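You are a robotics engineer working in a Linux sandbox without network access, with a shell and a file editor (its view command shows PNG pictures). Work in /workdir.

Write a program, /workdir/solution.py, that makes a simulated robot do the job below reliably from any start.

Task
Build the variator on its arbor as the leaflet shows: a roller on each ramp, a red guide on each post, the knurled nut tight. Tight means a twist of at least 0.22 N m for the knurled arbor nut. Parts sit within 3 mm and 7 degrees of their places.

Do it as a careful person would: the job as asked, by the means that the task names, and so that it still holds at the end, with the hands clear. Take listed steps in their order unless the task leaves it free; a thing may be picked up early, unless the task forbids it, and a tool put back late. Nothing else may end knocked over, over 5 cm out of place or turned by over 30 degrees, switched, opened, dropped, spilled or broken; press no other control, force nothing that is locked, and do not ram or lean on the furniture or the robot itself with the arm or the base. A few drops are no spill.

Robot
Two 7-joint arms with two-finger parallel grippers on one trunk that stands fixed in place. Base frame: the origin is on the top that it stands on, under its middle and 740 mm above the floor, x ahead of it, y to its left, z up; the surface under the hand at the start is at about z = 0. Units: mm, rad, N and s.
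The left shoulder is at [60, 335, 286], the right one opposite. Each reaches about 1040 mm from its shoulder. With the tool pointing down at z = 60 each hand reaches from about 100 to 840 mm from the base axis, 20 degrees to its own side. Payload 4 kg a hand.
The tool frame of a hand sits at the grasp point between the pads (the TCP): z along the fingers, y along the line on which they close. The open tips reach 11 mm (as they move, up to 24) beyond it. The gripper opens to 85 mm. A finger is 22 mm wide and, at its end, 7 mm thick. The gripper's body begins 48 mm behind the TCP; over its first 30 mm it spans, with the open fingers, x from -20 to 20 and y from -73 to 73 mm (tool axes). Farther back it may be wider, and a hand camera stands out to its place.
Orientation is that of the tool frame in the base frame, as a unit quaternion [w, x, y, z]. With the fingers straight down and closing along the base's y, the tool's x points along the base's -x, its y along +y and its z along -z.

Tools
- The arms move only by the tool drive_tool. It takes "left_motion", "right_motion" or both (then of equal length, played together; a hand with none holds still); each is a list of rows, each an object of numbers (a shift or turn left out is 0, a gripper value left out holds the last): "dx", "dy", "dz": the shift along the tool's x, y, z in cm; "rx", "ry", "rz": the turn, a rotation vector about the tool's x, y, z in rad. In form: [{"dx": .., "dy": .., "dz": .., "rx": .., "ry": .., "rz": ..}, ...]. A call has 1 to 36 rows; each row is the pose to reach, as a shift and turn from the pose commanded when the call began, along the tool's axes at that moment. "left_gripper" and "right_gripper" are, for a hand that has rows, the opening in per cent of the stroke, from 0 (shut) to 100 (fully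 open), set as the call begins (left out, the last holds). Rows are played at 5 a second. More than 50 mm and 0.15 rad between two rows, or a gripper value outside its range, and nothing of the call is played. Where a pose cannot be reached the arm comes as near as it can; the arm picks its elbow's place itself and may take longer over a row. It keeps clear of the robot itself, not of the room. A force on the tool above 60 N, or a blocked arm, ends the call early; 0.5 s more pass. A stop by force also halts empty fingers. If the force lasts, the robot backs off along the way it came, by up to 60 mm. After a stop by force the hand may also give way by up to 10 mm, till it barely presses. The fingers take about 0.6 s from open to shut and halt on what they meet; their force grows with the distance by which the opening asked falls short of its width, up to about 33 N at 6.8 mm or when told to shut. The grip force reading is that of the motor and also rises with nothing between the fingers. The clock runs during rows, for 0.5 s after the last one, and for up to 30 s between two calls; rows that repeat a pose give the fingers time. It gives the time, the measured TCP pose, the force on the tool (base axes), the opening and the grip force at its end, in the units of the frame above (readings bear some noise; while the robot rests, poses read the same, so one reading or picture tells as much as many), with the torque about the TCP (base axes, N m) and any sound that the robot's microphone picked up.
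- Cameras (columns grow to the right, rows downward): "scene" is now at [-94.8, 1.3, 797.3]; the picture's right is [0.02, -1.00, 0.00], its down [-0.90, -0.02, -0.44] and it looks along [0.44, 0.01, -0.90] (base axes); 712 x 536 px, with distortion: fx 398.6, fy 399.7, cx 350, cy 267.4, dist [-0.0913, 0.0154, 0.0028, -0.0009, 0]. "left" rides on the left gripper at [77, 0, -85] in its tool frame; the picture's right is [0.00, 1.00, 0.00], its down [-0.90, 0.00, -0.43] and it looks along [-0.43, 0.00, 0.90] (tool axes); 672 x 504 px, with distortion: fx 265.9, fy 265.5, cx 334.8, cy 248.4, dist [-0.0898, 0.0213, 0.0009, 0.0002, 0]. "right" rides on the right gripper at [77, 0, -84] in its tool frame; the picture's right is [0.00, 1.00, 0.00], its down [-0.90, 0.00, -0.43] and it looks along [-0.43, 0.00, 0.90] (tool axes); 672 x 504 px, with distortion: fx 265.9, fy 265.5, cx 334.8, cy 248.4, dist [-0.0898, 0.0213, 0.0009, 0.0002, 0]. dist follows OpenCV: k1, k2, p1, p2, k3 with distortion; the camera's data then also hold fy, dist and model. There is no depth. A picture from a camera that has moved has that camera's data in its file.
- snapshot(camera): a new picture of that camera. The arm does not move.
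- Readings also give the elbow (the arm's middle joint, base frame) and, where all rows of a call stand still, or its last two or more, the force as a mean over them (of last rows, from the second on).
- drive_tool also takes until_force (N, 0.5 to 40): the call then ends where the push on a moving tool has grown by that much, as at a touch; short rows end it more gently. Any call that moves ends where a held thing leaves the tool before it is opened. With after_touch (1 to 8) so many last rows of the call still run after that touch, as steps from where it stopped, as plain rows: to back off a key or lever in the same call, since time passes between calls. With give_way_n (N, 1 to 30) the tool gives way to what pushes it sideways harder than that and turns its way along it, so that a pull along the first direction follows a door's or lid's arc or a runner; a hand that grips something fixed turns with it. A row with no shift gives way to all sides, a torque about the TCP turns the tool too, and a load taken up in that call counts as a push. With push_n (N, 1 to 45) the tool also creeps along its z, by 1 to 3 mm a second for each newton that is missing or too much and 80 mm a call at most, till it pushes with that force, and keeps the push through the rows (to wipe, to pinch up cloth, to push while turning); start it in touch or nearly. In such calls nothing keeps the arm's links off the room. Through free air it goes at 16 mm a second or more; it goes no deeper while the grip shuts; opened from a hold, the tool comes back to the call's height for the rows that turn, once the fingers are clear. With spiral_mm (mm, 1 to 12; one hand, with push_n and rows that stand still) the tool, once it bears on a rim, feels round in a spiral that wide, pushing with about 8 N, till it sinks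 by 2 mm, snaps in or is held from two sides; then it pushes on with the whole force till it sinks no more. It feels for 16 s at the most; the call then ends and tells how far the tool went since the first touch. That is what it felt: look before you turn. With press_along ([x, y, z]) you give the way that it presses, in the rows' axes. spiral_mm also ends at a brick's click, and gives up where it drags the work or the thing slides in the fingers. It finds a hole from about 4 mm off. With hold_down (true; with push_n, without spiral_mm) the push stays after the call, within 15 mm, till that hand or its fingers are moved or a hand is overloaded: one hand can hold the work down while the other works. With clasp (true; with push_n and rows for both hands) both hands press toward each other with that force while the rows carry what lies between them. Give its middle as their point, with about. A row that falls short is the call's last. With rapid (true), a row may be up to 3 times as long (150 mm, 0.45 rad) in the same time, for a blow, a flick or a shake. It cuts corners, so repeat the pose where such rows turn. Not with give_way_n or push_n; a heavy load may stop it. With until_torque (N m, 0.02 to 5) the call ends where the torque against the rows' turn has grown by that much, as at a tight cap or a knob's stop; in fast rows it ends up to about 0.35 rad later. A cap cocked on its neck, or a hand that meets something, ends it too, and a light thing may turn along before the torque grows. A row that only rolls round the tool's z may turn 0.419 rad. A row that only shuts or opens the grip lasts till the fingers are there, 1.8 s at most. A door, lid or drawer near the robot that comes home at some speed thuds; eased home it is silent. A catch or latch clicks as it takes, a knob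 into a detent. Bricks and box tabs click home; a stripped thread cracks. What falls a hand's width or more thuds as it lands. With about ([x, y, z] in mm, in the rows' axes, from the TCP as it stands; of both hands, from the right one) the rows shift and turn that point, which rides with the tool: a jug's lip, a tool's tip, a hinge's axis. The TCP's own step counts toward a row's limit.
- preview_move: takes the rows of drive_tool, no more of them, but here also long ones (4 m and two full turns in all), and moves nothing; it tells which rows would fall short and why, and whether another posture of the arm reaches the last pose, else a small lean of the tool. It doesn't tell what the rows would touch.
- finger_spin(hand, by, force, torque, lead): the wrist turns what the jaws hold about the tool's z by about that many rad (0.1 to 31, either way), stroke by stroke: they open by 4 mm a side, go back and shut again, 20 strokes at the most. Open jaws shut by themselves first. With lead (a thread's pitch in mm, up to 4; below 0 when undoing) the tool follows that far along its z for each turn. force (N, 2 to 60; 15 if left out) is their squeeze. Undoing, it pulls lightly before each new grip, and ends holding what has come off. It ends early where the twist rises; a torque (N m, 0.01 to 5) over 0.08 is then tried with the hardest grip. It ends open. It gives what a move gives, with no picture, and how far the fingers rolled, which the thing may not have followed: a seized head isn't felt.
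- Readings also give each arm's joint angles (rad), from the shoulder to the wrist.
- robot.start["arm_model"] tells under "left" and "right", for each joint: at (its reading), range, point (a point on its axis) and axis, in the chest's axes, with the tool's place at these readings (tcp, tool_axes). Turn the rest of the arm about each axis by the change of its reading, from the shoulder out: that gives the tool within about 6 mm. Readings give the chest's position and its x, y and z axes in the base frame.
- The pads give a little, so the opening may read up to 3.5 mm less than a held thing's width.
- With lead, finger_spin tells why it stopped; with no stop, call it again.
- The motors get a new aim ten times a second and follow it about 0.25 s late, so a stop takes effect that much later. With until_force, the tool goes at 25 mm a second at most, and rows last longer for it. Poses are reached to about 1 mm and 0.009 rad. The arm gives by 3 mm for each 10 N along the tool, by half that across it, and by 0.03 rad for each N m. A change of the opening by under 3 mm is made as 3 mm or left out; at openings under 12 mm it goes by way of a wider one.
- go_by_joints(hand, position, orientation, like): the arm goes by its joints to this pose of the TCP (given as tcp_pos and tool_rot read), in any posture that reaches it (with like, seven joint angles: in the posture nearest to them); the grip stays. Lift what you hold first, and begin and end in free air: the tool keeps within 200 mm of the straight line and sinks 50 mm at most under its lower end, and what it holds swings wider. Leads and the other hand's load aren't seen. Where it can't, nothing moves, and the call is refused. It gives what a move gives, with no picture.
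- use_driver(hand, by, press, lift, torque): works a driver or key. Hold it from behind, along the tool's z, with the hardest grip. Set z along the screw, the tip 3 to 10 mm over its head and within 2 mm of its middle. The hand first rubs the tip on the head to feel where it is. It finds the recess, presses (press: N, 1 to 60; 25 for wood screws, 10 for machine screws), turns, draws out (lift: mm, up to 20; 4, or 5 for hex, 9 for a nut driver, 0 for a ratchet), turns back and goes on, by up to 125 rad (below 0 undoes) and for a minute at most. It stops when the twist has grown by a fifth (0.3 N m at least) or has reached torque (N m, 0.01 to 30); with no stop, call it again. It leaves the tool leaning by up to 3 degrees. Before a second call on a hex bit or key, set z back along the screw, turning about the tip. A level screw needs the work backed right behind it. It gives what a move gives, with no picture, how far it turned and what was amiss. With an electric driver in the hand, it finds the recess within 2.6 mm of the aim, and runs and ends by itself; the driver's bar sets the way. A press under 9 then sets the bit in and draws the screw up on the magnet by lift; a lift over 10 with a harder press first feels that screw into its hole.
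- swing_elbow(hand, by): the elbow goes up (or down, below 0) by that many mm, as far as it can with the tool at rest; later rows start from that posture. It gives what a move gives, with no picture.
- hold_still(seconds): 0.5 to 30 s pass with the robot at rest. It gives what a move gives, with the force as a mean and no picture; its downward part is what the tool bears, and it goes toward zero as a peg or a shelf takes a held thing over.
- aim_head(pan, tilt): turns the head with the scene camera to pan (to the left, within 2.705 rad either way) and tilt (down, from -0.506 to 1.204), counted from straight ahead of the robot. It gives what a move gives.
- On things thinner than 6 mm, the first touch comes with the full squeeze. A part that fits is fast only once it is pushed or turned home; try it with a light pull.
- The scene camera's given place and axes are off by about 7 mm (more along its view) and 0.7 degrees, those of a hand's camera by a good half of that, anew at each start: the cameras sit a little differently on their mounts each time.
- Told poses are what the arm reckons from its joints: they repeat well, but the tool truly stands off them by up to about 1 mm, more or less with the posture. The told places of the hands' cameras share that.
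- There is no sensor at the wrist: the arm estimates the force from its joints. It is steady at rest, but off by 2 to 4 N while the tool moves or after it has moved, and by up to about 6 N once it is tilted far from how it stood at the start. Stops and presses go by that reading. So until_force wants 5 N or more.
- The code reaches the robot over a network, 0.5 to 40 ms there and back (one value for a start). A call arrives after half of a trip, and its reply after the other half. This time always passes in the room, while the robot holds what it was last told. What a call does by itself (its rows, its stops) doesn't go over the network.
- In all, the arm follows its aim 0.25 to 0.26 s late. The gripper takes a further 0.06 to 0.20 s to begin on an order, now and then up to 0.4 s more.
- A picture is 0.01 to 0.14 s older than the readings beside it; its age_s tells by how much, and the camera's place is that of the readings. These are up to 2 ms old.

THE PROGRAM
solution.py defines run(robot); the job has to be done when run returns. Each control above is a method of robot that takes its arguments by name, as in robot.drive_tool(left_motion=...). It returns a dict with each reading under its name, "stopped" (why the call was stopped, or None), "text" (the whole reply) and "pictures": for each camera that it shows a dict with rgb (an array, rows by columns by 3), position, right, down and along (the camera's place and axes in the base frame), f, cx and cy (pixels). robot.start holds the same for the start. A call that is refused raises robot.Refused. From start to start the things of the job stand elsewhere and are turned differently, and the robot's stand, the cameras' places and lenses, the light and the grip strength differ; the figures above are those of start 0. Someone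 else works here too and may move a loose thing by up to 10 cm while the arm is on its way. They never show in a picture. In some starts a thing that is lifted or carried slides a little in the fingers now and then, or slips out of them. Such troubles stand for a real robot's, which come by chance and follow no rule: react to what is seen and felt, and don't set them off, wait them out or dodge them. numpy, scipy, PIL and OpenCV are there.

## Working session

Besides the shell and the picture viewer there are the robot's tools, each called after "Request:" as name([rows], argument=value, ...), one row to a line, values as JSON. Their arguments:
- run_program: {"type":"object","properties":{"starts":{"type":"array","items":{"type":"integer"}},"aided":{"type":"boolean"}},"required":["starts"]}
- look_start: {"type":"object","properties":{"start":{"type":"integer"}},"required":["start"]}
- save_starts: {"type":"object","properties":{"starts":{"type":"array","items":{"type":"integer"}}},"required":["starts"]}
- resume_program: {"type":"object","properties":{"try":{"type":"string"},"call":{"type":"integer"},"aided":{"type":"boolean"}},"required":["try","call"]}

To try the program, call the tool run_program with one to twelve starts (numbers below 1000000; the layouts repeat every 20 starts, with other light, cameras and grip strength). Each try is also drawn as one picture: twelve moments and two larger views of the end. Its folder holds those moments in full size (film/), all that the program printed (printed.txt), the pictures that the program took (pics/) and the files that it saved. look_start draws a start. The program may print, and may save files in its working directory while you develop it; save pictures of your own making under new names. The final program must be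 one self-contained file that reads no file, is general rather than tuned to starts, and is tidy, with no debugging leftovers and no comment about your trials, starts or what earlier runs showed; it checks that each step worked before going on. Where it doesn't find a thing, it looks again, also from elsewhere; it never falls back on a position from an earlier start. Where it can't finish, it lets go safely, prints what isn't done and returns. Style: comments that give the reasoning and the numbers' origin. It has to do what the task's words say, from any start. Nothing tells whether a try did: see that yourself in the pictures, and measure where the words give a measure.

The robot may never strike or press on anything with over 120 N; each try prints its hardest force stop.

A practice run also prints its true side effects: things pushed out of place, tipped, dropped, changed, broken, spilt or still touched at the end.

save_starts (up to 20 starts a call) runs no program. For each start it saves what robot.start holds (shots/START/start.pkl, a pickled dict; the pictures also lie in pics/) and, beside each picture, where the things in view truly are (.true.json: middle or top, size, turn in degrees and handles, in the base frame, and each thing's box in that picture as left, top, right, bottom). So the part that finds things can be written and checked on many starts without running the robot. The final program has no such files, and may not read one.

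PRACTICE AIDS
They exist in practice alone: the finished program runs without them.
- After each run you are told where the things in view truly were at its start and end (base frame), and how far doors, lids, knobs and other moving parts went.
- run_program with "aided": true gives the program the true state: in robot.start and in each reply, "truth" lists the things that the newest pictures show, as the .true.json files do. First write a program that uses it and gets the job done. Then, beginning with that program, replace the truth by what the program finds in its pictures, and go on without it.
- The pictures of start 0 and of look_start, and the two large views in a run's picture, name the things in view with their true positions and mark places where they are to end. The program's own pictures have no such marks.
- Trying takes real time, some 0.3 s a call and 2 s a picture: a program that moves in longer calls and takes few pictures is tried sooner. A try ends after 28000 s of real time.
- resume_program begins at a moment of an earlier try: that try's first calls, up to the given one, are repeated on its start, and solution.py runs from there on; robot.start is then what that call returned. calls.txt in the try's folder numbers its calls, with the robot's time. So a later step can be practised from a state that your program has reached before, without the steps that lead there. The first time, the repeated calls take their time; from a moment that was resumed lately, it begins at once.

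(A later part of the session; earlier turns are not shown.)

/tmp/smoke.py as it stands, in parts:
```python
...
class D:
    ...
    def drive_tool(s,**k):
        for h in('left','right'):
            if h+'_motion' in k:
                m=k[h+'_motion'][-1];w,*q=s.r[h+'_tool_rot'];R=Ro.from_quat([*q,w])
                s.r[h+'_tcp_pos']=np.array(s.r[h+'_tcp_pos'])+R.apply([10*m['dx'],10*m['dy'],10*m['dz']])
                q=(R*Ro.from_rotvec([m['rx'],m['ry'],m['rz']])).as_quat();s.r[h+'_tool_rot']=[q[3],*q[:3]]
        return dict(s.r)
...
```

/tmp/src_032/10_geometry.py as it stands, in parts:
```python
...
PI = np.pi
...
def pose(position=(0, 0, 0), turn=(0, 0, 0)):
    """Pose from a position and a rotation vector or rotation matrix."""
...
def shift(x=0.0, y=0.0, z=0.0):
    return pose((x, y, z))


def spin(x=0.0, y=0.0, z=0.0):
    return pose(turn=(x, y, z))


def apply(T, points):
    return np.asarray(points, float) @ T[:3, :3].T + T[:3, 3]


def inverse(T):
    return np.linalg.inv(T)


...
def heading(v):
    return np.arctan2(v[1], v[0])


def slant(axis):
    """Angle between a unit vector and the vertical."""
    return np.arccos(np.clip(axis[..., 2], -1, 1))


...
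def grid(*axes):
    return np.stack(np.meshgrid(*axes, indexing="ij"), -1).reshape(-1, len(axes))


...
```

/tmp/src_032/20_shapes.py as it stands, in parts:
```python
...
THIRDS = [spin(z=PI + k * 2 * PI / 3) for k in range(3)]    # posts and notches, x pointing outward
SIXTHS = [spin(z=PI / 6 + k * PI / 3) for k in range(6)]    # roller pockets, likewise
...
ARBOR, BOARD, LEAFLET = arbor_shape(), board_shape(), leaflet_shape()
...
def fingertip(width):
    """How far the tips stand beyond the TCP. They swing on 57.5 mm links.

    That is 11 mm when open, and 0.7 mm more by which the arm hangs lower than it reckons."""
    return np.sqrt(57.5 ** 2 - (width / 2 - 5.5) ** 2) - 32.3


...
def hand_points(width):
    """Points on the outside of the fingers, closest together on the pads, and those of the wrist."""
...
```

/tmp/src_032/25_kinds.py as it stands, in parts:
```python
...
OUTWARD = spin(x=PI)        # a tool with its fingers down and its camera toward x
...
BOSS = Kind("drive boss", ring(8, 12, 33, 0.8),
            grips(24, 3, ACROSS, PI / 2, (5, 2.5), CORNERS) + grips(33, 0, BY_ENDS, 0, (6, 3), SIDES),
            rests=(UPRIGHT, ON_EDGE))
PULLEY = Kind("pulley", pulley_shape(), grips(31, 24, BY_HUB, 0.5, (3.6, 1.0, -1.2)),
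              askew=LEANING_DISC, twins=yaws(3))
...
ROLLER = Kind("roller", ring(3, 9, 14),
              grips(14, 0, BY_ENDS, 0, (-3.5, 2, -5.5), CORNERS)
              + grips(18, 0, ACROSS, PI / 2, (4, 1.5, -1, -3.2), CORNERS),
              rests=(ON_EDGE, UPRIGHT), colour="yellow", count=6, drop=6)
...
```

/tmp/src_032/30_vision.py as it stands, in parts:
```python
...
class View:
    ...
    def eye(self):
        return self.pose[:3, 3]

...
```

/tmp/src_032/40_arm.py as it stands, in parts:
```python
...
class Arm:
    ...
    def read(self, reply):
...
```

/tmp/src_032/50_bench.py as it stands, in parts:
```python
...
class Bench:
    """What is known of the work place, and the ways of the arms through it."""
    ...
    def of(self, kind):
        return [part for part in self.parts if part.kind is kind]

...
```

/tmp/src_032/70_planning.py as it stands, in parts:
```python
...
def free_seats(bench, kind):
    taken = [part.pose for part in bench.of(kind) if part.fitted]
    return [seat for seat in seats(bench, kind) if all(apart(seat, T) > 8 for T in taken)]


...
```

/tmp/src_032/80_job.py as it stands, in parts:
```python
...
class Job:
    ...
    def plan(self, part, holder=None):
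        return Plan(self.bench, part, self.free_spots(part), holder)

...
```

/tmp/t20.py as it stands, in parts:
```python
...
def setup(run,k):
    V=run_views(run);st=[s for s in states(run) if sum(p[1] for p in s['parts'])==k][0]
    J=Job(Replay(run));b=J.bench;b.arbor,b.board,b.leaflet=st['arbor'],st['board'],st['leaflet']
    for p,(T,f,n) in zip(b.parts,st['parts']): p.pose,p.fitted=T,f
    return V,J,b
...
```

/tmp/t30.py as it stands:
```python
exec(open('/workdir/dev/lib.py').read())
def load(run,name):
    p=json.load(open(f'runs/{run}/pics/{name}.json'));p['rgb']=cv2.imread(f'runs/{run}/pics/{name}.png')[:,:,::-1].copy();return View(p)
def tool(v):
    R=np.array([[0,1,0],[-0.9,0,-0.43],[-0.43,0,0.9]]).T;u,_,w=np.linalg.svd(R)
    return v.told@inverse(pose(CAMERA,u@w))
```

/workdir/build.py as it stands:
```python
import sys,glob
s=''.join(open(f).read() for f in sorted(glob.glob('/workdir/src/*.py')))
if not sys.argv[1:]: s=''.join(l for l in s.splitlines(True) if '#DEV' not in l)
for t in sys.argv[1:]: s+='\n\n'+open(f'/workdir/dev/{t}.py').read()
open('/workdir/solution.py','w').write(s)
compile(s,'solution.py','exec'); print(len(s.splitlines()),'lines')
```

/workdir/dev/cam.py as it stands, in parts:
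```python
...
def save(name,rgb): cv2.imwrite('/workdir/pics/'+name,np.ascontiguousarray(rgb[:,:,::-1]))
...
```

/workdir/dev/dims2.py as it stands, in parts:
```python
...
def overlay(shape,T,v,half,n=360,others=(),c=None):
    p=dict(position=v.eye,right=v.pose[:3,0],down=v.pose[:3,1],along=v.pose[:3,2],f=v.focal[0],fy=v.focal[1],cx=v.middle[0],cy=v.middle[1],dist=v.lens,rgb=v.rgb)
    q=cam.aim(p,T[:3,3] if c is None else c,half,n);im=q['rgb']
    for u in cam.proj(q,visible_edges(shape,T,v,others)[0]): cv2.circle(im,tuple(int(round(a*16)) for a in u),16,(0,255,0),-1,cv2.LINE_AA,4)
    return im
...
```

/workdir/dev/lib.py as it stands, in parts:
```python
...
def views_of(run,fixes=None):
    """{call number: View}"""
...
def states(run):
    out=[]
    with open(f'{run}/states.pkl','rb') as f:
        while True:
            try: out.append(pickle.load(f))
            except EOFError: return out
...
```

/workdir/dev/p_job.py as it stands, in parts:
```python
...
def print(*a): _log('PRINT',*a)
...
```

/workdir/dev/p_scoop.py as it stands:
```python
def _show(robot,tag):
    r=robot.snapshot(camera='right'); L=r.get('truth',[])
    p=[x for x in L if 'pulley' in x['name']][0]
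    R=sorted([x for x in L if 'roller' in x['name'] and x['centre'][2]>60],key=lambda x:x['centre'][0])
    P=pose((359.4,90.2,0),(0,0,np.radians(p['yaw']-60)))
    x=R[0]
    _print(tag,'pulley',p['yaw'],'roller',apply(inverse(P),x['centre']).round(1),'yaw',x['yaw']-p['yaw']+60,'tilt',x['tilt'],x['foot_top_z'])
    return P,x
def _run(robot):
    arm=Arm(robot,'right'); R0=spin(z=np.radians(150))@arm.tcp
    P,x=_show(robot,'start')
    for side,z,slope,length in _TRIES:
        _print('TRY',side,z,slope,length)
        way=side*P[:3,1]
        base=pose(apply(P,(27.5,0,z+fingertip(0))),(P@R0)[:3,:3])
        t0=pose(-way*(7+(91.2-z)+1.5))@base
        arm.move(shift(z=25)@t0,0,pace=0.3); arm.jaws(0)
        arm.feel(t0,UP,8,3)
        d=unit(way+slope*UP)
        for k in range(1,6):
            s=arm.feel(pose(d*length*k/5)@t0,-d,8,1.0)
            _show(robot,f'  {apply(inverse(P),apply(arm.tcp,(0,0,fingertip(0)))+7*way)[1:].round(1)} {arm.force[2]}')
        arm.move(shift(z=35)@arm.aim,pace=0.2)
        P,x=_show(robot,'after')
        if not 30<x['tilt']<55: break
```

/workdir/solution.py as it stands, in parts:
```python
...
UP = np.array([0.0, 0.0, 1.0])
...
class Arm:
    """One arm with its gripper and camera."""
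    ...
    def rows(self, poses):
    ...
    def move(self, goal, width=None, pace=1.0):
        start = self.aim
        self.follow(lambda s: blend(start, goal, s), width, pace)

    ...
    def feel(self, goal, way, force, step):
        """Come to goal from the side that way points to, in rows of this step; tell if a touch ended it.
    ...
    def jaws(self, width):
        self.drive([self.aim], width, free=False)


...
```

```bash
cd /workdir; cat > /tmp/t44.py <<'E'
exec(open('/workdir/dev/lib.py').read())
def room(points,solids,least=30.):
    return Bench.room(None,points,solids,least)
P=shift(z=57)
print([round(np.degrees(heading(T[:3,0]))) for T in SIXTHS],[round(np.degrees(heading(T[:3,0]))) for T in THIRDS])
seat=[P@p@shift(25,0,20.3)@spin(x=PI/2) for p in SIXTHS]
for nb in (0,1):
  solids=[(PULLEY.shape,P),(BOSS.shape,shift(z=73.5)),(ARBOR,np.eye(4))]+[(ROLLER.shape,seat[k]) for k in(1,5)]*nb
  for side in(1,-1):
    T=SIXTHS[0]@shift(26,-side*1.0,80)@spin(x=-side*np.radians(41))
    res=[]
    for yaw in np.radians(np.arange(0,360,10)):
        for tip in np.radians(np.arange(-90,91,10)):
            F=T@spin(z=yaw)@spin(y=tip)@OUTWARD
            if slant(-F[:3,2])>0.9 or abs(F[2,1])>0.6: continue
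            line=apply(inverse(F)@T,grid([0],[0],np.arange(-6.5,6.6,0.25)))
            for depth in (2,0,-1,-2,-3,-4,-5):
                for off in range(-16,17,2):
                    ov=0.25*((line[:,2]<depth)&(abs(line[:,0]-off)<11)).sum()
                    if ov<2.4 or ov>5: continue
                    tool=F@shift(off,0,depth-fingertip(18))
                    r=room(apply(tool,hand_points(18)),solids,3)
                    if r>-0.5:
                        r=min(r,room(apply(tool,hand_points(21)),solids,3))
                        res.append((round(r,1),round(np.degrees(yaw)),round(np.degrees(tip)),depth,off,ov,round(slant(-F[:3,2]),2),round(F[2,1],2)))
    print('ACROSS nb',nb,'side',side,sorted(res)[::-1][:5])
    # by the ends, pads up to 30 degrees off the faces
    res=[]
    for roll in np.radians(np.arange(0,50,5)):
      for yaw in np.radians(np.arange(-20,21,10)):
        for tip in np.radians(np.arange(-50,51,10)):
            F=pose(T[:3,3])@SIXTHS[0]@spin(z=yaw)@spin(x=side*roll)@spin(y=tip)@OUTWARD
            rim=apply(inverse(F)@T,np.array([[9*np.cos(a),9*np.sin(a),z] for a in np.linspace(0,2*PI,60) for z in(-7,7)]))
            lo=rim[(rim[:,1]*side).argmax()]
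            depth=lo[2]+0.5
            ins=rim[rim[:,2]<depth]; w=np.ptp(ins[:,1]); mid=(ins[:,1].max()+ins[:,1].min())/2
            if roll<0.3 and w<21: continue
            for off in range(-9,10,3):
                tool=F@shift(off,mid,depth-fingertip(w))
                r=min(room(apply(tool,hand_points(int(round(w+p)))),solids,3) for p in(0,2))
                res.append((round(r,1),round(np.degrees(roll)),round(np.degrees(yaw)),round(np.degrees(tip)),off,round(w,1)))
    print('  ENDS',sorted(res)[::-1][:5])
E
time python /tmp/t44.py | sed 's/np.float64//g'
```

```text
[30, 90, 150, -150, -90, -30] [180, -60, 60]
ACROSS nb 0 side 1 []
  ENDS [((1.0), 20, -10, 0, 3, (17.6)), ((1.0), 20, -10, 0, 0, (17.6)), ((0.9), 20, 0, 0, 3, (16.1)), ((0.9), 20, -10, -10, 3, (16.7)), ((0.8), 25, 0, 0, 3, (15.5))]
ACROSS nb 0 side -1 [((-0.8), 240, -60, -2, 14, (2.75), (0.52), (0.33)), ((-0.8), 60, 60, -2, -14, (2.5), (0.52), (-0.33))]
  ENDS [((-0.4), 30, 0, 10, -9, (15.2)), ((-0.4), 10, 10, 20, -9, (21.1)), ((-0.6), 25, 0, 10, -9, (16.1)), ((-0.6), 5, 10, 10, -6, (21.6)), ((-0.7), 20, 0, 10, -9, (17.1))]
ACROSS nb 1 side 1 []
  ENDS [((-0.0), 10, 20, 40, -9, (21.0)), ((-0.3), 10, 10, 40, -9, (21.0)), ((-0.4), 5, 10, 30, -9, (21.7)), ((-0.5), 5, 20, 30, -9, (21.7)), ((-0.7), 20, 10, 0, 3, (17.4))]
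ACROSS nb 1 side -1 [((-0.8), 240, -60, -2, 14, (2.75), (0.52), (0.33)), ((-0.8), 60, 60, -2, -14, (2.5), (0.52), (-0.33))]
  ENDS [((-1.3), 5, 20, 10, 9, (22.3)), ((-1.5), 0, 20, 10, 9, (22.8)), ((-1.7), 5, 10, -30, 9, (21.5)), ((-1.7), 0, 10, 0, 6, (22.5)), ((-1.8), 10, 10, 50, -9, (21.9))]
real	1m11.199s
user	1m11.302s
sys	0m0.040s
```

```bash
cd /workdir; cat > /tmp/t45.py <<'E'
exec(open('/tmp/t30.py').read())
run=sys.argv[1];ims=[]
V=views_of('runs/'+run,{})
for n in sorted(V)[int(sys.argv[2]):][:8]:
    ims.append(overlay([],V[n],np.array([337,78,85.]),35,330))
while len(ims)<8: ims.append(ims[0]*0)
cam.save('a.png',np.vstack([np.hstack(ims[i:i+4]) for i in (0,4)]))
E
python /tmp/t45.py 037_start238 0
```

```text
(no output)
```

View /workdir/pics/a.png

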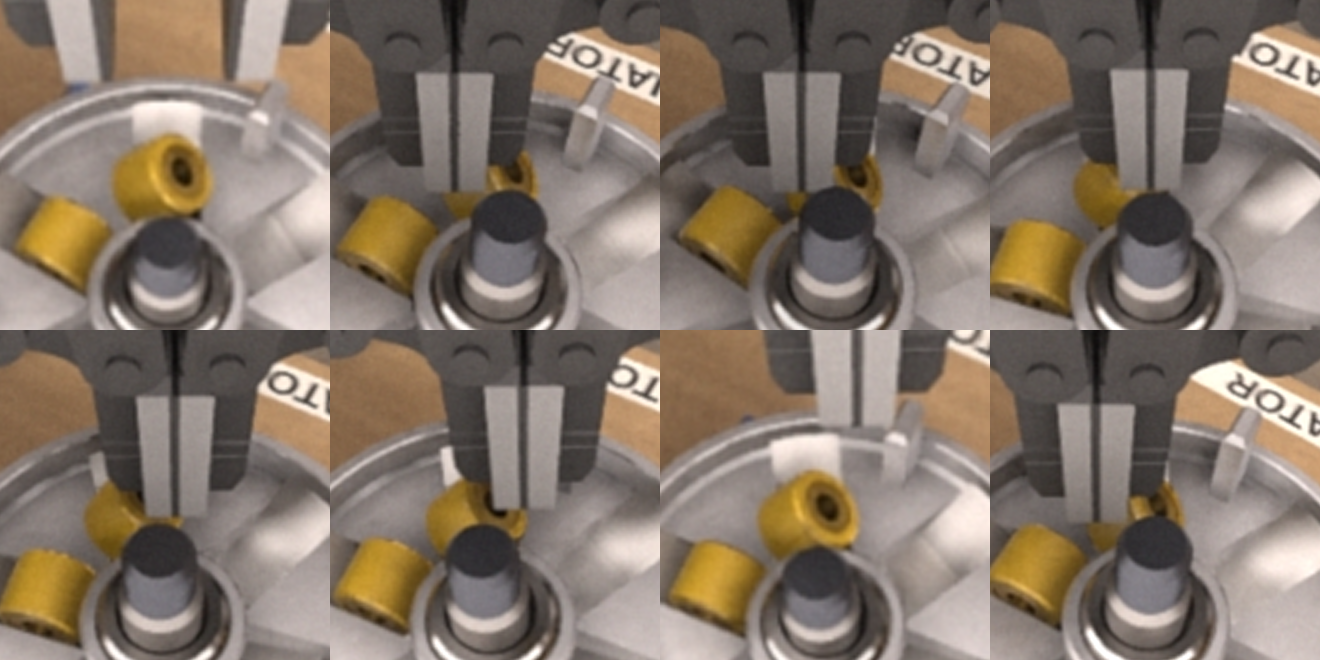

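```bash
cd /workdir; python - <<'E'
s=open('dev/p_scoop.py').read()
s=s[:s.index('def _run')]+'''def _run(robot):
    arm=Arm(robot,'right'); R0=spin(z=np.radians(150))@arm.tcp
    P,x=_show(robot,'start')
    for push,length,back in _TRIES:
        _print('TRY',push,length,back)
        t0=pose(apply(P,(24,1,88+fingertip(0))),(P@R0)[:3,:3])
        arm.move(shift(z=25)@t0,0,pace=0.3); arm.jaws(0)
        arm.feel(t0,UP,5,1.5)
        _show(robot,f'  {apply(inverse(P),apply(arm.tcp,(0,0,fingertip(0)))).round(1)} {arm.force}')
        for k in [length/4]*4+[-back/2]*2*(back>0):
            arm.read(robot.drive_tool(**arm.rows([pose(P[:3,0]*k*j/4)@arm.aim for j in range(1,5)]),push_n=push))
            _show(robot,f'  {apply(inverse(P),apply(arm.tcp,(0,0,fingertip(0)))).round(1)} {arm.force}')
        arm.move(shift(z=35)@arm.aim,pace=0.2)
        P,x=_show(robot,'after')
        if not 30<x['tilt']<55: break
'''
open('dev/p_scoop.py','w').write(s)
E
python build.py rec p_job p_scoop >/dev/null; echo "_TRIES=[(5,12,0),(5,18,0),(7,24,0)]" >> solution.py
```

```text
(no output)
```

Request:
resume_program(try="032_start238", call=261, aided=true)

```text
start 238: the program ran to its end; ended at 316 s after 15 calls; force stops 0; side effects: none; picture: runs/038_start238/film.png
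truly, at the start (base frame, mm): brass spacer middle [265.0, 230.0, 23.0], turned -90.0 degrees; drive boss middle [240.0, 90.0, 29.0], turned -53.0 degrees; variator pulley middle [395.0, 280.0, 33.0], turned -90.0 degrees; roller weight middle [255.0, -40.0, 21.0], turned -90.0 degrees; roller weight middle [255.0, -95.0, 21.0], turned -90.0 degrees; roller weight middle [255.0, -150.0, 21.0], turned -90.0 degrees; roller weight middle [310.0, -40.0, 21.0], turned -90.0 degrees; roller weight middle [310.0, -95.0, 21.0], turned -90.0 degrees; roller weight middle [310.0, -150.0, 21.0], turned -90.0 degrees; ramp plate middle [415.0, -80.0, 26.0], turned -90.0 degrees; slide guide middle [196.0, -223.0, 9.0], turned -18.0 degrees; slide guide middle [440.0, -233.0, 21.0], turned 171.0 degrees; slide guide middle [487.0, -190.0, 21.0], turned 111.0 degrees; arbor washer middle [435.0, -185.0, 22.0], turned -90.0 degrees; knurled arbor nut middle [222.0, 393.0, 20.0], turned 58.0 degrees; variator arbor middle [360.0, 90.0, 63.0], turned -90.0 degrees
truly, at the end (base frame, mm): drive boss middle [360.0, 90.0, 74.0], turned -57.0 degrees; variator pulley middle [360.0, 90.0, 78.0], turned -89.0 degrees; roller weight middle [255.0, -40.0, 21.0], turned -90.0 degrees; roller weight middle [255.0, -95.0, 21.0], turned -90.0 degrees; roller weight middle [360.0, 65.0, 77.0], turned -90.0 degrees; roller weight middle [310.0, -40.0, 21.0], turned -90.0 degrees; roller weight middle [310.0, -95.0, 21.0], turned -90.0 degrees; roller weight middle [336.0, 76.0, 80.0], turned -152.0 degrees; ramp plate middle [415.0, -80.0, 26.0], turned -90.0 degrees; slide guide middle [196.0, -223.0, 9.0], turned -18.0 degrees; slide guide middle [440.0, -233.0, 21.0], turned 171.0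 degrees; slide guide middle [487.0, -190.0, 21.0], turned 111.0 degrees; arbor washer middle [435.0, -185.0, 22.0], turned -90.0 degrees; knurled arbor nut middle [222.0, 393.0, 20.0], turned 58.0 degrees; variator arbor middle [360.0, 90.0, 63.0], turned -90.0 degrees; variator parts board middle [350.0, 90.0, 13.0], turned -90.0 degrees
start pulley -90.0 roller [26.5  1.1 80. ] yaw -3.0 tilt 41 [68.0, 91.0]
TRY 5 12 0
  [24.   0.7 88.3] [-0.3  0.3  2.5] pulley -90.0 roller [28.2  0.1 80. ] yaw -4.0 tilt 28 [69.0, 91.0]
  [26.7  0.8 88.2] [0.2 0.9 5.1] pulley -90.0 roller [28.7  1.  80. ] yaw -4.0 tilt 26 [69.0, 91.0]
  [30.2  1.  87.9] [0.1 1.4 5.2] pulley -90.0 roller [28.7  1.  80. ] yaw -5.0 tilt 24 [69.0, 90.0]
  [32.3  1.1 88. ] [1.2 2.  4.4] pulley -90.0 roller [28.7  1.  80. ] yaw -4.0 tilt 23 [70.0, 90.0]
  [34.8  1.1 87.8] [2.  2.1 4.3] pulley -89.0 roller [28.7  0.5 80. ] yaw -5.0 tilt 22 [70.0, 90.0]
after pulley -89.0 roller [27.4  0.1 80. ] yaw -3.0 tilt 29 [69.0, 91.0]
calls 15 real 38 s cpu 1 s
```

```bash
cd /workdir; python - <<'E'
s=open('dev/p_scoop.py').read()
s=s[:s.index('def _run')]+'''def _run(robot):
    arm=Arm(robot,'right'); R0=spin(z=np.radians(150))@arm.tcp
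    P,x=_show(robot,'start')
    for push,y0,moves in _TRIES:
        _print('TRY',push,y0,moves)
        t0=pose(apply(P,(27,y0,88+fingertip(0))),(P@R0)[:3,:3])
        arm.move(shift(z=25)@t0,0,pace=0.3); arm.jaws(0)
        arm.feel(t0,UP,5,1.5)
        _show(robot,f'  {apply(inverse(P),apply(arm.tcp,(0,0,fingertip(0)))).round(1)} {arm.force}')
        for k in moves:
            arm.read(robot.drive_tool(**arm.rows([pose(P[:3,1]*k*j/4)@arm.aim for j in range(1,5)]),push_n=push))
            _show(robot,f'  {apply(inverse(P),apply(arm.tcp,(0,0,fingertip(0)))).round(1)} {arm.force}')
        arm.move(shift(z=35)@arm.aim,pace=0.2)
        P,x=_show(robot,'after')
        if not 20<x['tilt']<65: break
'''
open('dev/p_scoop.py','w').write(s)
E
python build.py rec p_job p_scoop >/dev/null; echo "_TRIES=[(8,6,[0,2,2,2,-2,-2]),(8,-1,[0,-2,-2,-2,-2,-2])]" >> solution.py
```

```text
(no output)
```

Request:
resume_program(try="032_start238", call=261, aided=true)

```text
start 238: the program ran to its end; ended at 334 s after 37 calls; force stops 0; side effects: none; picture: runs/039_start238/film.png
truly, at the start (base frame, mm): brass spacer middle [265.0, 230.0, 23.0], turned -90.0 degrees; drive boss middle [240.0, 90.0, 29.0], turned -53.0 degrees; variator pulley middle [395.0, 280.0, 33.0], turned -90.0 degrees; roller weight middle [255.0, -40.0, 21.0], turned -90.0 degrees; roller weight middle [255.0, -95.0, 21.0], turned -90.0 degrees; roller weight middle [255.0, -150.0, 21.0], turned -90.0 degrees; roller weight middle [310.0, -40.0, 21.0], turned -90.0 degrees; roller weight middle [310.0, -95.0, 21.0], turned -90.0 degrees; roller weight middle [310.0, -150.0, 21.0], turned -90.0 degrees; ramp plate middle [415.0, -80.0, 26.0], turned -90.0 degrees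; slide guide middle [196.0, -223.0, 9.0], turned -18.0 degrees; slide guide middle [440.0, -233.0, 21.0], turned 171.0 degrees; slide guide middle [487.0, -190.0, 21.0], turned 111.0 degrees; arbor washer middle [435.0, -185.0, 22.0], turned -90.0 degrees; knurled arbor nut middle [222.0, 393.0, 20.0], turned 58.0 degrees; variator arbor middle [360.0, 90.0, 63.0], turned -90.0 degrees
truly, at the end (base frame, mm): drive boss middle [360.0, 90.0, 74.0], turned -57.0 degrees; variator pulley middle [359.0, 91.0, 78.0], turned -91.0 degrees; roller weight middle [255.0, -40.0, 21.0], turned -90.0 degrees; roller weight middle [255.0, -95.0, 21.0], turned -90.0 degrees; roller weight middle [359.0, 66.0, 77.0], turned -90.0 degrees; roller weight middle [310.0, -40.0, 21.0], turned -90.0 degrees; roller weight middle [310.0, -95.0, 21.0], turned -90.0 degrees; roller weight middle [338.0, 78.0, 80.0], turned -148.0 degrees; ramp plate middle [415.0, -80.0, 26.0], turned -90.0 degrees; slide guide middle [196.0, -223.0, 9.0], turned -18.0 degrees; slide guide middle [440.0, -233.0, 21.0], turned 171.0 degrees; slide guide middle [487.0, -190.0, 21.0], turned 111.0 degrees; arbor washer middle [435.0, -185.0, 22.0], turned -90.0 degrees; knurled arbor nut middle [222.0, 393.0, 20.0], turned 58.0 degrees; variator arbor middle [360.0, 90.0, 63.0], turned -90.0 degrees; variator parts board middle [350.0, 90.0, 13.0], turned -90.0 degrees
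start pulley -90.0 roller [26.5  1.1 80. ] yaw -3.0 tilt 41 [68.0, 91.0]
TRY 8 6 [0, 2, 2, 2, -2, -2]
  [26.9  6.3 88.5] [-0.6  0.2  2.8] pulley -91.0 roller [26.9  0.2 81. ] yaw -8.0 tilt 17 [71.0, 91.0]
  [26.6  6.3 88. ] [-1.3  0.   7.3] pulley -91.0 roller [26.9  0.2 81. ] yaw -8.0 tilt 16 [71.0, 90.0]
  [26.5  8.2 88. ] [-1.6  0.   7.2] pulley -91.0 roller [26.5  1.6 82. ] yaw -8.0 tilt 8 [73.0, 90.0]
  [26.6  9.3 88. ] [-1.7  0.8  8.3] pulley -91.0 roller [26.5  1.6 82. ] yaw -8.0 tilt 4 [74.0, 90.0]
  [26.2 10.9 88.2] [-2.2  2.4  7.7] pulley -90.0 roller [26.1  2.5 83. ] yaw -9.0 tilt 2 [75.0, 90.0]
  [26.3 10.3 88.3] [-1.7  0.6  8. ] pulley -90.0 roller [26.1  2.5 82. ] yaw -9.0 tilt 1 [75.0, 90.0]
  [26.4  8.4 87.8] [-1.2 -1.   8.2] pulley -90.0 roller [26.5  1.1 81. ] yaw -9.0 tilt 8 [73.0, 90.0]
after pulley -90.0 roller [26.   0.2 80. ] yaw -8.0 tilt 35 [68.0, 91.0]
TRY 8 -1 [0, -2, -2, -2, -2, -2]
  [26.5 -1.7 88.2] [ 0.8 -0.2  1.9] pulley -90.0 roller [26.   0.2 80. ] yaw -8.0 tilt 35 [68.0, 91.0]
  [26.9 -2.4 86.9] [-1.3 -0.3  7.7] pulley -90.0 roller [26.5  1.1 79. ] yaw -8.0 tilt 36 [68.0, 91.0]
  [26.2 -4.3 85.5] [0.2 0.3 6.2] pulley -90.0 roller [26.5  1.1 79. ] yaw -6.0 tilt 39 [67.0, 91.0]
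  [25.6 -5.6 84.1] [ 0.8 -0.6  7.5] pulley -90.0 roller [27.  2. 79.] yaw -4.0 tilt 40 [67.0, 91.0]
  [25.4 -6.5 83.8] [ 1.6 -1.   7. ] pulley -90.0 roller [26.5  1.1 79. ] yaw -3.0 tilt 41 [68.0, 91.0]
  [25.2 -6.8 84.1] [ 1.6 -4.5  8.2] pulley -90.0 roller [25.1  0.7 79. ] yaw 0.0 tilt 41 [68.0, 91.0]
  [24.9 -7.5 84.1] [ 3.  -5.9  8.5] pulley -91.0 roller [24.6  0.3 79. ] yaw 2.0 tilt 40 [68.0, 91.0]
after pulley -91.0 roller [24.6  0.3 80. ] yaw 3.0 tilt 40 [68.0, 91.0]
calls 37 real 102 s cpu 1 s
```

```bash
cd /workdir; sed -i 's/for push,y0,moves in/for push,y0,roll,moves in/; s/(P@R0)\[:3,:3\])/(P@R0@spin(z=roll))[:3,:3])/' dev/p_scoop.py
python build.py rec p_job p_scoop >/dev/null; echo "_TRIES=[(6,3,-PI/2,[0,-2,-2,-2,-2,-2]),(6,4.5,0,[0,-2,-2,-2,-2,-2])]" >> solution.py
```

```text
(no output)
```

Request:
resume_program(try="032_start238", call=261, aided=true)

```text
start 238: the program ran to its end; ended at 355 s after 41 calls; force stops 0; side effects: none; picture: runs/040_start238/film.png
truly, at the start (base frame, mm): brass spacer middle [265.0, 230.0, 23.0], turned -90.0 degrees; drive boss middle [240.0, 90.0, 29.0], turned -53.0 degrees; variator pulley middle [395.0, 280.0, 33.0], turned -90.0 degrees; roller weight middle [255.0, -40.0, 21.0], turned -90.0 degrees; roller weight middle [255.0, -95.0, 21.0], turned -90.0 degrees; roller weight middle [255.0, -150.0, 21.0], turned -90.0 degrees; roller weight middle [310.0, -40.0, 21.0], turned -90.0 degrees; roller weight middle [310.0, -95.0, 21.0], turned -90.0 degrees; roller weight middle [310.0, -150.0, 21.0], turned -90.0 degrees; ramp plate middle [415.0, -80.0, 26.0], turned -90.0 degrees; slide guide middle [196.0, -223.0, 9.0], turned -18.0 degrees; slide guide middle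 [440.0, -233.0, 21.0], turned 171.0 degrees; slide guide middle [487.0, -190.0, 21.0], turned 111.0 degrees; arbor washer middle [435.0, -185.0, 22.0], turned -90.0 degrees; knurled arbor nut middle [222.0, 393.0, 20.0], turned 58.0 degrees; variator arbor middle [360.0, 90.0, 63.0], turned -90.0 degrees
truly, at the end (base frame, mm): drive boss middle [360.0, 90.0, 74.0], turned -69.0 degrees; variator pulley middle [360.0, 90.0, 78.0], turned -99.0 degrees; roller weight middle [255.0, -40.0, 21.0], turned -90.0 degrees; roller weight middle [255.0, -95.0, 21.0], turned -90.0 degrees; roller weight middle [357.0, 65.0, 77.0], turned -99.0 degrees; roller weight middle [310.0, -40.0, 21.0], turned -90.0 degrees; roller weight middle [310.0, -95.0, 21.0], turned -90.0 degrees; roller weight middle [336.0, 80.0, 80.0], turned -147.0 degrees; ramp plate middle [415.0, -80.0, 26.0], turned -90.0 degrees; slide guide middle [196.0, -223.0, 9.0], turned -18.0 degrees; slide guide middle [440.0, -233.0, 21.0], turned 171.0 degrees; slide guide middle [487.0, -190.0, 21.0], turned 111.0 degrees; arbor washer middle [435.0, -185.0, 22.0], turned -90.0 degrees; knurled arbor nut middle [222.0, 393.0, 20.0], turned 58.0 degrees; variator arbor middle [360.0, 90.0, 63.0], turned -90.0 degrees; variator parts board middle [350.0, 90.0, 13.0], turned -90.0 degrees
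start pulley -90.0 roller [26.5  1.1 80. ] yaw -3.0 tilt 41 [68.0, 91.0]
TRY 6 3 [0, -2, -2, -2, -2, -2]
  [26.9  3.3 89.1] [-0.2  0.2  3.7] pulley -90.0 roller [26.5  1.1 80. ] yaw -3.0 tilt 41 [68.0, 91.0]
  [26.2  3.1 88.9] [-0.1  0.5  5.1] pulley -91.0 roller [25.6  2.  79. ] yaw 0.0 tilt 39 [68.0, 91.0]
  [25.8  1.8 88.8] [ 0.4 -0.6  5.7] pulley -92.0 roller [26.   1.1 79. ] yaw 0.0 tilt 39 [68.0, 91.0]
  [26.2 -1.  88.8] [ 1.4 -1.2  5.5] pulley -93.0 roller [26.   1.6 79. ] yaw 0.0 tilt 38 [68.0, 91.0]
  [25.5 -2.7 88.8] [ 1.6 -1.9  6.4] pulley -94.0 roller [25.5  1.1 79. ] yaw 1.0 tilt 39 [68.0, 91.0]
  [26.4 -4.5 88.5] [ 0.7 -1.2  4.3] pulley -96.0 roller [25.9  0.7 79. ] yaw 8.0 tilt 34 [68.0, 91.0]
  [25.7 -6.8 88.4] [ 0.7 -1.9  5.5] pulley -97.0 roller [24.6  0.6 79. ] yaw 10.0 tilt 30 [68.0, 91.0]
after pulley -97.0 roller [25.5  0.2 80. ] yaw 5.0 tilt 32 [69.0, 91.0]
TRY 6 4.5 [0, -2, -2, -2, -2, -2]
  [26.8  4.5 88.9] [0.4 0.7 4. ] pulley -97.0 roller [24.6  0.6 80. ] yaw 7.0 tilt 32 [68.0, 91.0]
  [27.9  3.4 88.4] [-1.2 -0.1  7.3] pulley -93.0 roller [26.4  0.2 80. ] yaw 7.0 tilt 30 [69.0, 91.0]
  [27.1  2.5 88.4] [-0.3 -0.8  4.4] pulley -93.0 roller [24.2  0.3 80. ] yaw 6.0 tilt 26 [69.0, 91.0]
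  [27.2 -0.  87.2] [ 0.1 -0.1  4. ] pulley -93.0 roller [25.5  0.7 80. ] yaw 8.0 tilt 32 [68.0, 91.0]
  [27.4 -1.4 86.7] [0.3 0.  4.3] pulley -93.0 roller [25.5  0.7 80. ] yaw 9.0 tilt 35 [68.0, 91.0]
  [27.2 -2.8 86. ] [ 0.1 -2.4  5.6] pulley -95.0 roller [25.   0.7 79. ] yaw 9.0 tilt 38 [67.0, 92.0]
  [27.5 -5.4 85.4] [ 0.6 -2.5  4.5] pulley -99.0 roller [25.5  1.1 79. ] yaw 12.0 tilt 41 [67.0, 92.0]
after pulley -99.0 roller [25.5  1.1 80. ] yaw 12.0 tilt 39 [67.0, 92.0]
calls 41 real 110 s cpu 1 s
```

```bash
cd /workdir; python build.py rec p_job p_scoop >/dev/null; echo "_TRIES=[(7,-4,-PI/2,[0,3,3,3,3,3]),(7,6,0,[0,3,3,3,3,3])]" >> solution.py
```

```text
(no output)
```

Request:
resume_program(try="032_start238", call=261, aided=true)

```text
start 238: the program ran to its end; ended at 355 s after 41 calls; force stops 0; side effects: none; picture: runs/041_start238/film.png
truly, at the start (base frame, mm): brass spacer middle [265.0, 230.0, 23.0], turned -90.0 degrees; drive boss middle [240.0, 90.0, 29.0], turned -53.0 degrees; variator pulley middle [395.0, 280.0, 33.0], turned -90.0 degrees; roller weight middle [255.0, -40.0, 21.0], turned -90.0 degrees; roller weight middle [255.0, -95.0, 21.0], turned -90.0 degrees; roller weight middle [255.0, -150.0, 21.0], turned -90.0 degrees; roller weight middle [310.0, -40.0, 21.0], turned -90.0 degrees; roller weight middle [310.0, -95.0, 21.0], turned -90.0 degrees; roller weight middle [310.0, -150.0, 21.0], turned -90.0 degrees; ramp plate middle [415.0, -80.0, 26.0], turned -90.0 degrees; slide guide middle [196.0, -223.0, 9.0], turned -18.0 degrees; slide guide middle [440.0, -233.0, 21.0], turned 171.0 degrees; slide guide middle [487.0, -190.0, 21.0], turned 111.0 degrees; arbor washer middle [435.0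, -185.0, 22.0], turned -90.0 degrees; knurled arbor nut middle [222.0, 393.0, 20.0], turned 58.0 degrees; variator arbor middle [360.0, 90.0, 63.0], turned -90.0 degrees
truly, at the end (base frame, mm): drive boss middle [360.0, 90.0, 74.0], turned -55.0 degrees; variator pulley middle [360.0, 90.0, 78.0], turned -87.0 degrees; roller weight middle [255.0, -40.0, 21.0], turned -90.0 degrees; roller weight middle [255.0, -95.0, 21.0], turned -90.0 degrees; roller weight middle [362.0, 66.0, 77.0], turned -86.0 degrees; roller weight middle [310.0, -40.0, 21.0], turned -90.0 degrees; roller weight middle [310.0, -95.0, 21.0], turned -90.0 degrees; roller weight middle [341.0, 60.0, 83.0], turned -127.0 degrees; ramp plate middle [415.0, -80.0, 26.0], turned -90.0 degrees; slide guide middle [196.0, -223.0, 9.0], turned -18.0 degrees; slide guide middle [440.0, -233.0, 21.0], turned 171.0 degrees; slide guide middle [487.0, -190.0, 21.0], turned 111.0 degrees; arbor washer middle [435.0, -185.0, 22.0], turned -90.0 degrees; knurled arbor nut middle [222.0, 393.0, 20.0], turned 58.0 degrees; variator arbor middle [360.0, 90.0, 63.0], turned -90.0 degrees; variator parts board middle [350.0, 90.0, 13.0], turned -90.0 degrees
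start pulley -90.0 roller [26.5  1.1 80. ] yaw -3.0 tilt 41 [68.0, 91.0]
TRY 7 -4 [0, 3, 3, 3, 3, 3]
  [26.5 -4.7 89.1] [0.2 0.4 4.1] pulley -90.0 roller [25.6  1.6 80. ] yaw -2.0 tilt 40 [68.0, 91.0]
  [26.7 -5.1 88.5] [-0.3  0.   5.4] pulley -91.0 roller [26.   0.7 79. ] yaw -3.0 tilt 35 [68.0, 91.0]
  [26.7 -2.8 88.2] [-0.7  1.1  7.9] pulley -91.0 roller [27.4  1.1 79. ] yaw -9.0 tilt 32 [67.0, 91.0]
  [26.9  0.3 88.2] [-1.5  1.2  5.8] pulley -91.0 roller [28.7  1.5 80. ] yaw -10.0 tilt 18 [70.0, 90.0]
  [26.7  3.7 87.9] [-1.5  1.3  6.4] pulley -91.0 roller [28.3  2.8 82. ] yaw -10.0 tilt 5 [74.0, 90.0]
  [27.   5.1 87.7] [-1.8  2.9  7.7] pulley -91.0 roller [28.3  2.8 82. ] yaw -10.0 tilt 3 [75.0, 90.0]
  [27.   7.9 87.9] [-2.   3.1  7. ] pulley -90.0 roller [29.   5.4 82. ] yaw -11.0 tilt 2 [75.0, 90.0]
after pulley -90.0 roller [24.3  1.2 80. ] yaw 11.0 tilt 41 [67.0, 92.0]
TRY 7 6 [0, 3, 3, 3, 3, 3]
  [26.8  5.9 88.4] [-0.4  0.7  3.9] pulley -90.0 roller [23.8  0.4 80. ] yaw 15.0 tilt 28 [69.0, 91.0]
  [26.9  5.3 88.1] [-1.1 -0.7  8.5] pulley -89.0 roller [30.3  3.  82. ] yaw 22.0 tilt 9 [73.0, 90.0]
  [26.9  8.  88.1] [-1.2  0.8  6. ] pulley -89.0 roller [30.8  3.9 83. ] yaw 22.0 tilt 1 [75.0, 90.0]
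  [26.6 10.6 88. ] [-1.9  2.2  5.4] pulley -89.0 roller [30.1  6.6 82. ] yaw 22.0 tilt 2 [75.0, 90.0]
  [26.8 12.4 88. ] [-1.8  3.   6.9] pulley -89.0 roller [30.6  7.5 82. ] yaw 22.0 tilt 2 [75.0, 90.0]
  [27.  15.5 88. ] [-1.4  3.3  7.3] pulley -88.0 roller [30.7 10.6 82. ] yaw 21.0 tilt 2 [75.0, 90.0]
  [26.8 18.4 87.8] [-2.2  3.   7.5] pulley -87.0 roller [31.6 13.1 82. ] yaw 20.0 tilt 2 [75.0, 90.0]
after pulley -87.0 roller [31.9 15.3 83. ] yaw 20.0 tilt 0 [76.0, 90.0]
calls 41 real 119 s cpu 1 s
```

```bash
cd /workdir; cat /tmp/t20.py | head -30; ls runs/031_start210; cat > /tmp/t46.py <<'E'
exec(open('/tmp/t20.py').read())
r=setup('031_start210',8); print(type(r))
E
python /tmp/t46.py
```

```text
exec(open('/workdir/dev/lib.py').read())
import time
_truth=lambda *a:''
def setup(run,k):
    V=run_views(run);st=[s for s in states(run) if sum(p[1] for p in s['parts'])==k][0]
    J=Job(Replay(run));b=J.bench;b.arbor,b.board,b.leaflet=st['arbor'],st['board'],st['leaflet']
    for p,(T,f,n) in zip(b.parts,st['parts']): p.pose,p.fitted=T,f
    return V,J,b
if __name__=='__main__':
    V,J,b=setup('runs/025_start114',14);nut=b.parts[-1];nut.pose=None;ns=sorted(V)
    for a,z in((607,616),(625,686),(698,730)):
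        ks=[n for n in ns if a<n<=z];t=time.time()
        print(ks,[(round(s,2),T[:3,3]) for s,T in Survey(b,[V[n] for n in ks]).sightings(nut)],time.time()-t)
    V,J,b=setup('runs/025_start118',9);pl=b.of(PLATE)[0];ns=sorted(V);print([n for n in ns if 500<n<660])
    for ks,c in(((514,517,520),(359,90,68.3)),((514,517,520),(359,90,90)),((514,517,520),(359,90,105)),((523,526,529),(359,90,105)),((540,543,546),(359,90,105)),((611,614,617),(359,90,105)),((629,632,635),(359,90,90)),((629,632,635),(310,10,20))):
        ks=[max(k for k in ns if k<=n) for n in ks];vs=[V[n] for n in ks];t=time.time()
        s,T=identify(b,pl,[pose(apply(pose(c),PLATE.middle))@tn@pose(-PLATE.middle) for tn in PLATE.turns(True)],vs,14,8)
        print(ks,c,round(s,2),T is not None and (apply(T,PLATE.middle),np.degrees(slant(T[:3,2])),np.degrees(heading(T[:3,0]))),'%.1f s'%(time.time()-t))
    pl.pose=None
    for ks in((629,632,635),(638,641,644)):
        ks=[max(k for k in ns if k<=n) for n in ks];t=time.time()
        print(ks,[(round(s,2),T[:3,3]) for s,T in Survey(b,[V[n] for n in ks]).sightings(pl)],time.time()-t)
calls.txt
film
film.png
log.txt
pics
printed.txt
rec.pkl
solution.py
states.pklTraceback (most recent call last):
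  File "/tmp/t46.py", line 1, in <module>
    exec(open('/tmp/t20.py').read())
    ~~~~^^^^^^^^^^^^^^^^^^^^^^^^^^^^
  File "<string>", line 10, in <module>
  File "<string>", line 5, in setup
  File "<string>", line 74, in run_views
  File "<string>", line 48, in views_of
  File "<string>", line 8, in records
FileNotFoundError: [Errno 2] No such file or directory: 'runs/025_start114/rec.pkl'
```

```bash
cd /workdir; sed -i '/^if __name__/,$d' /tmp/t20.py; cat > /tmp/t46.py <<'E'
exec(open('/tmp/t20.py').read())
V,J,b=setup('runs/031_start210',8);del V
J.spots=[s for s in states('runs/031_start210') if sum(p[1] for p in s['parts'])==8][0]['spots']
part=[p for p in b.of(ROLLER) if not p.fitted][0]
S=free_seats(b,ROLLER)[0];pu=b.of(PULLEY)[0].pose
P=pose(pu[:3,3]*(1,1,0),(0,0,heading(S[:3,3]-pu[:3,3])))
posts=[apply(inverse(P)@pu@t,(37,0,0))[:2] for t in THIRDS];print(posts)
side=np.sign(max(posts,key=lambda p:p[0])[1])
for x,y in((26,0),(26,-10),(28,-12),(32,-15),(30,-19),(25,9),(23,12),(22.5,14),(20,17)):
    part.pose=P@shift(x,side*y,83.1);t=time.time()
    try: p=J.plan(part);print(x,y,'cost %.1f'%p.cost,inverse(p.grip)[:3,3],p.seating,'%.0f s'%(time.time()-t))
    except Stuck: print(x,y,'stuck')
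E
python /tmp/t46.py
```

```text
[array([ 0., 37.]), array([-32.04, -18.5 ]), array([ 32.04, -18.5 ])]
26 0 stuck
26 -10 cost 12.4 [ 4.    0.   28.29] False 3 s
28 -12 cost 14.2 [ 4.    0.   26.09] False 5 s
32 -15 cost 14.4 [ 8.    0.   23.59] False 5 s
30 -19 cost 14.4 [ 8.    0.   23.59] False 5 s
25 9 cost 31.5 [ 8.    0.   28.29] False 12 s
23 12 cost 12.0 [ 4.   -0.   28.29] False 3 s
22.5 14 cost 12.0 [ 4.   -0.   28.29] False 3 s
20 17 cost 11.9 [ 4.    0.   28.29] False 3 s
```

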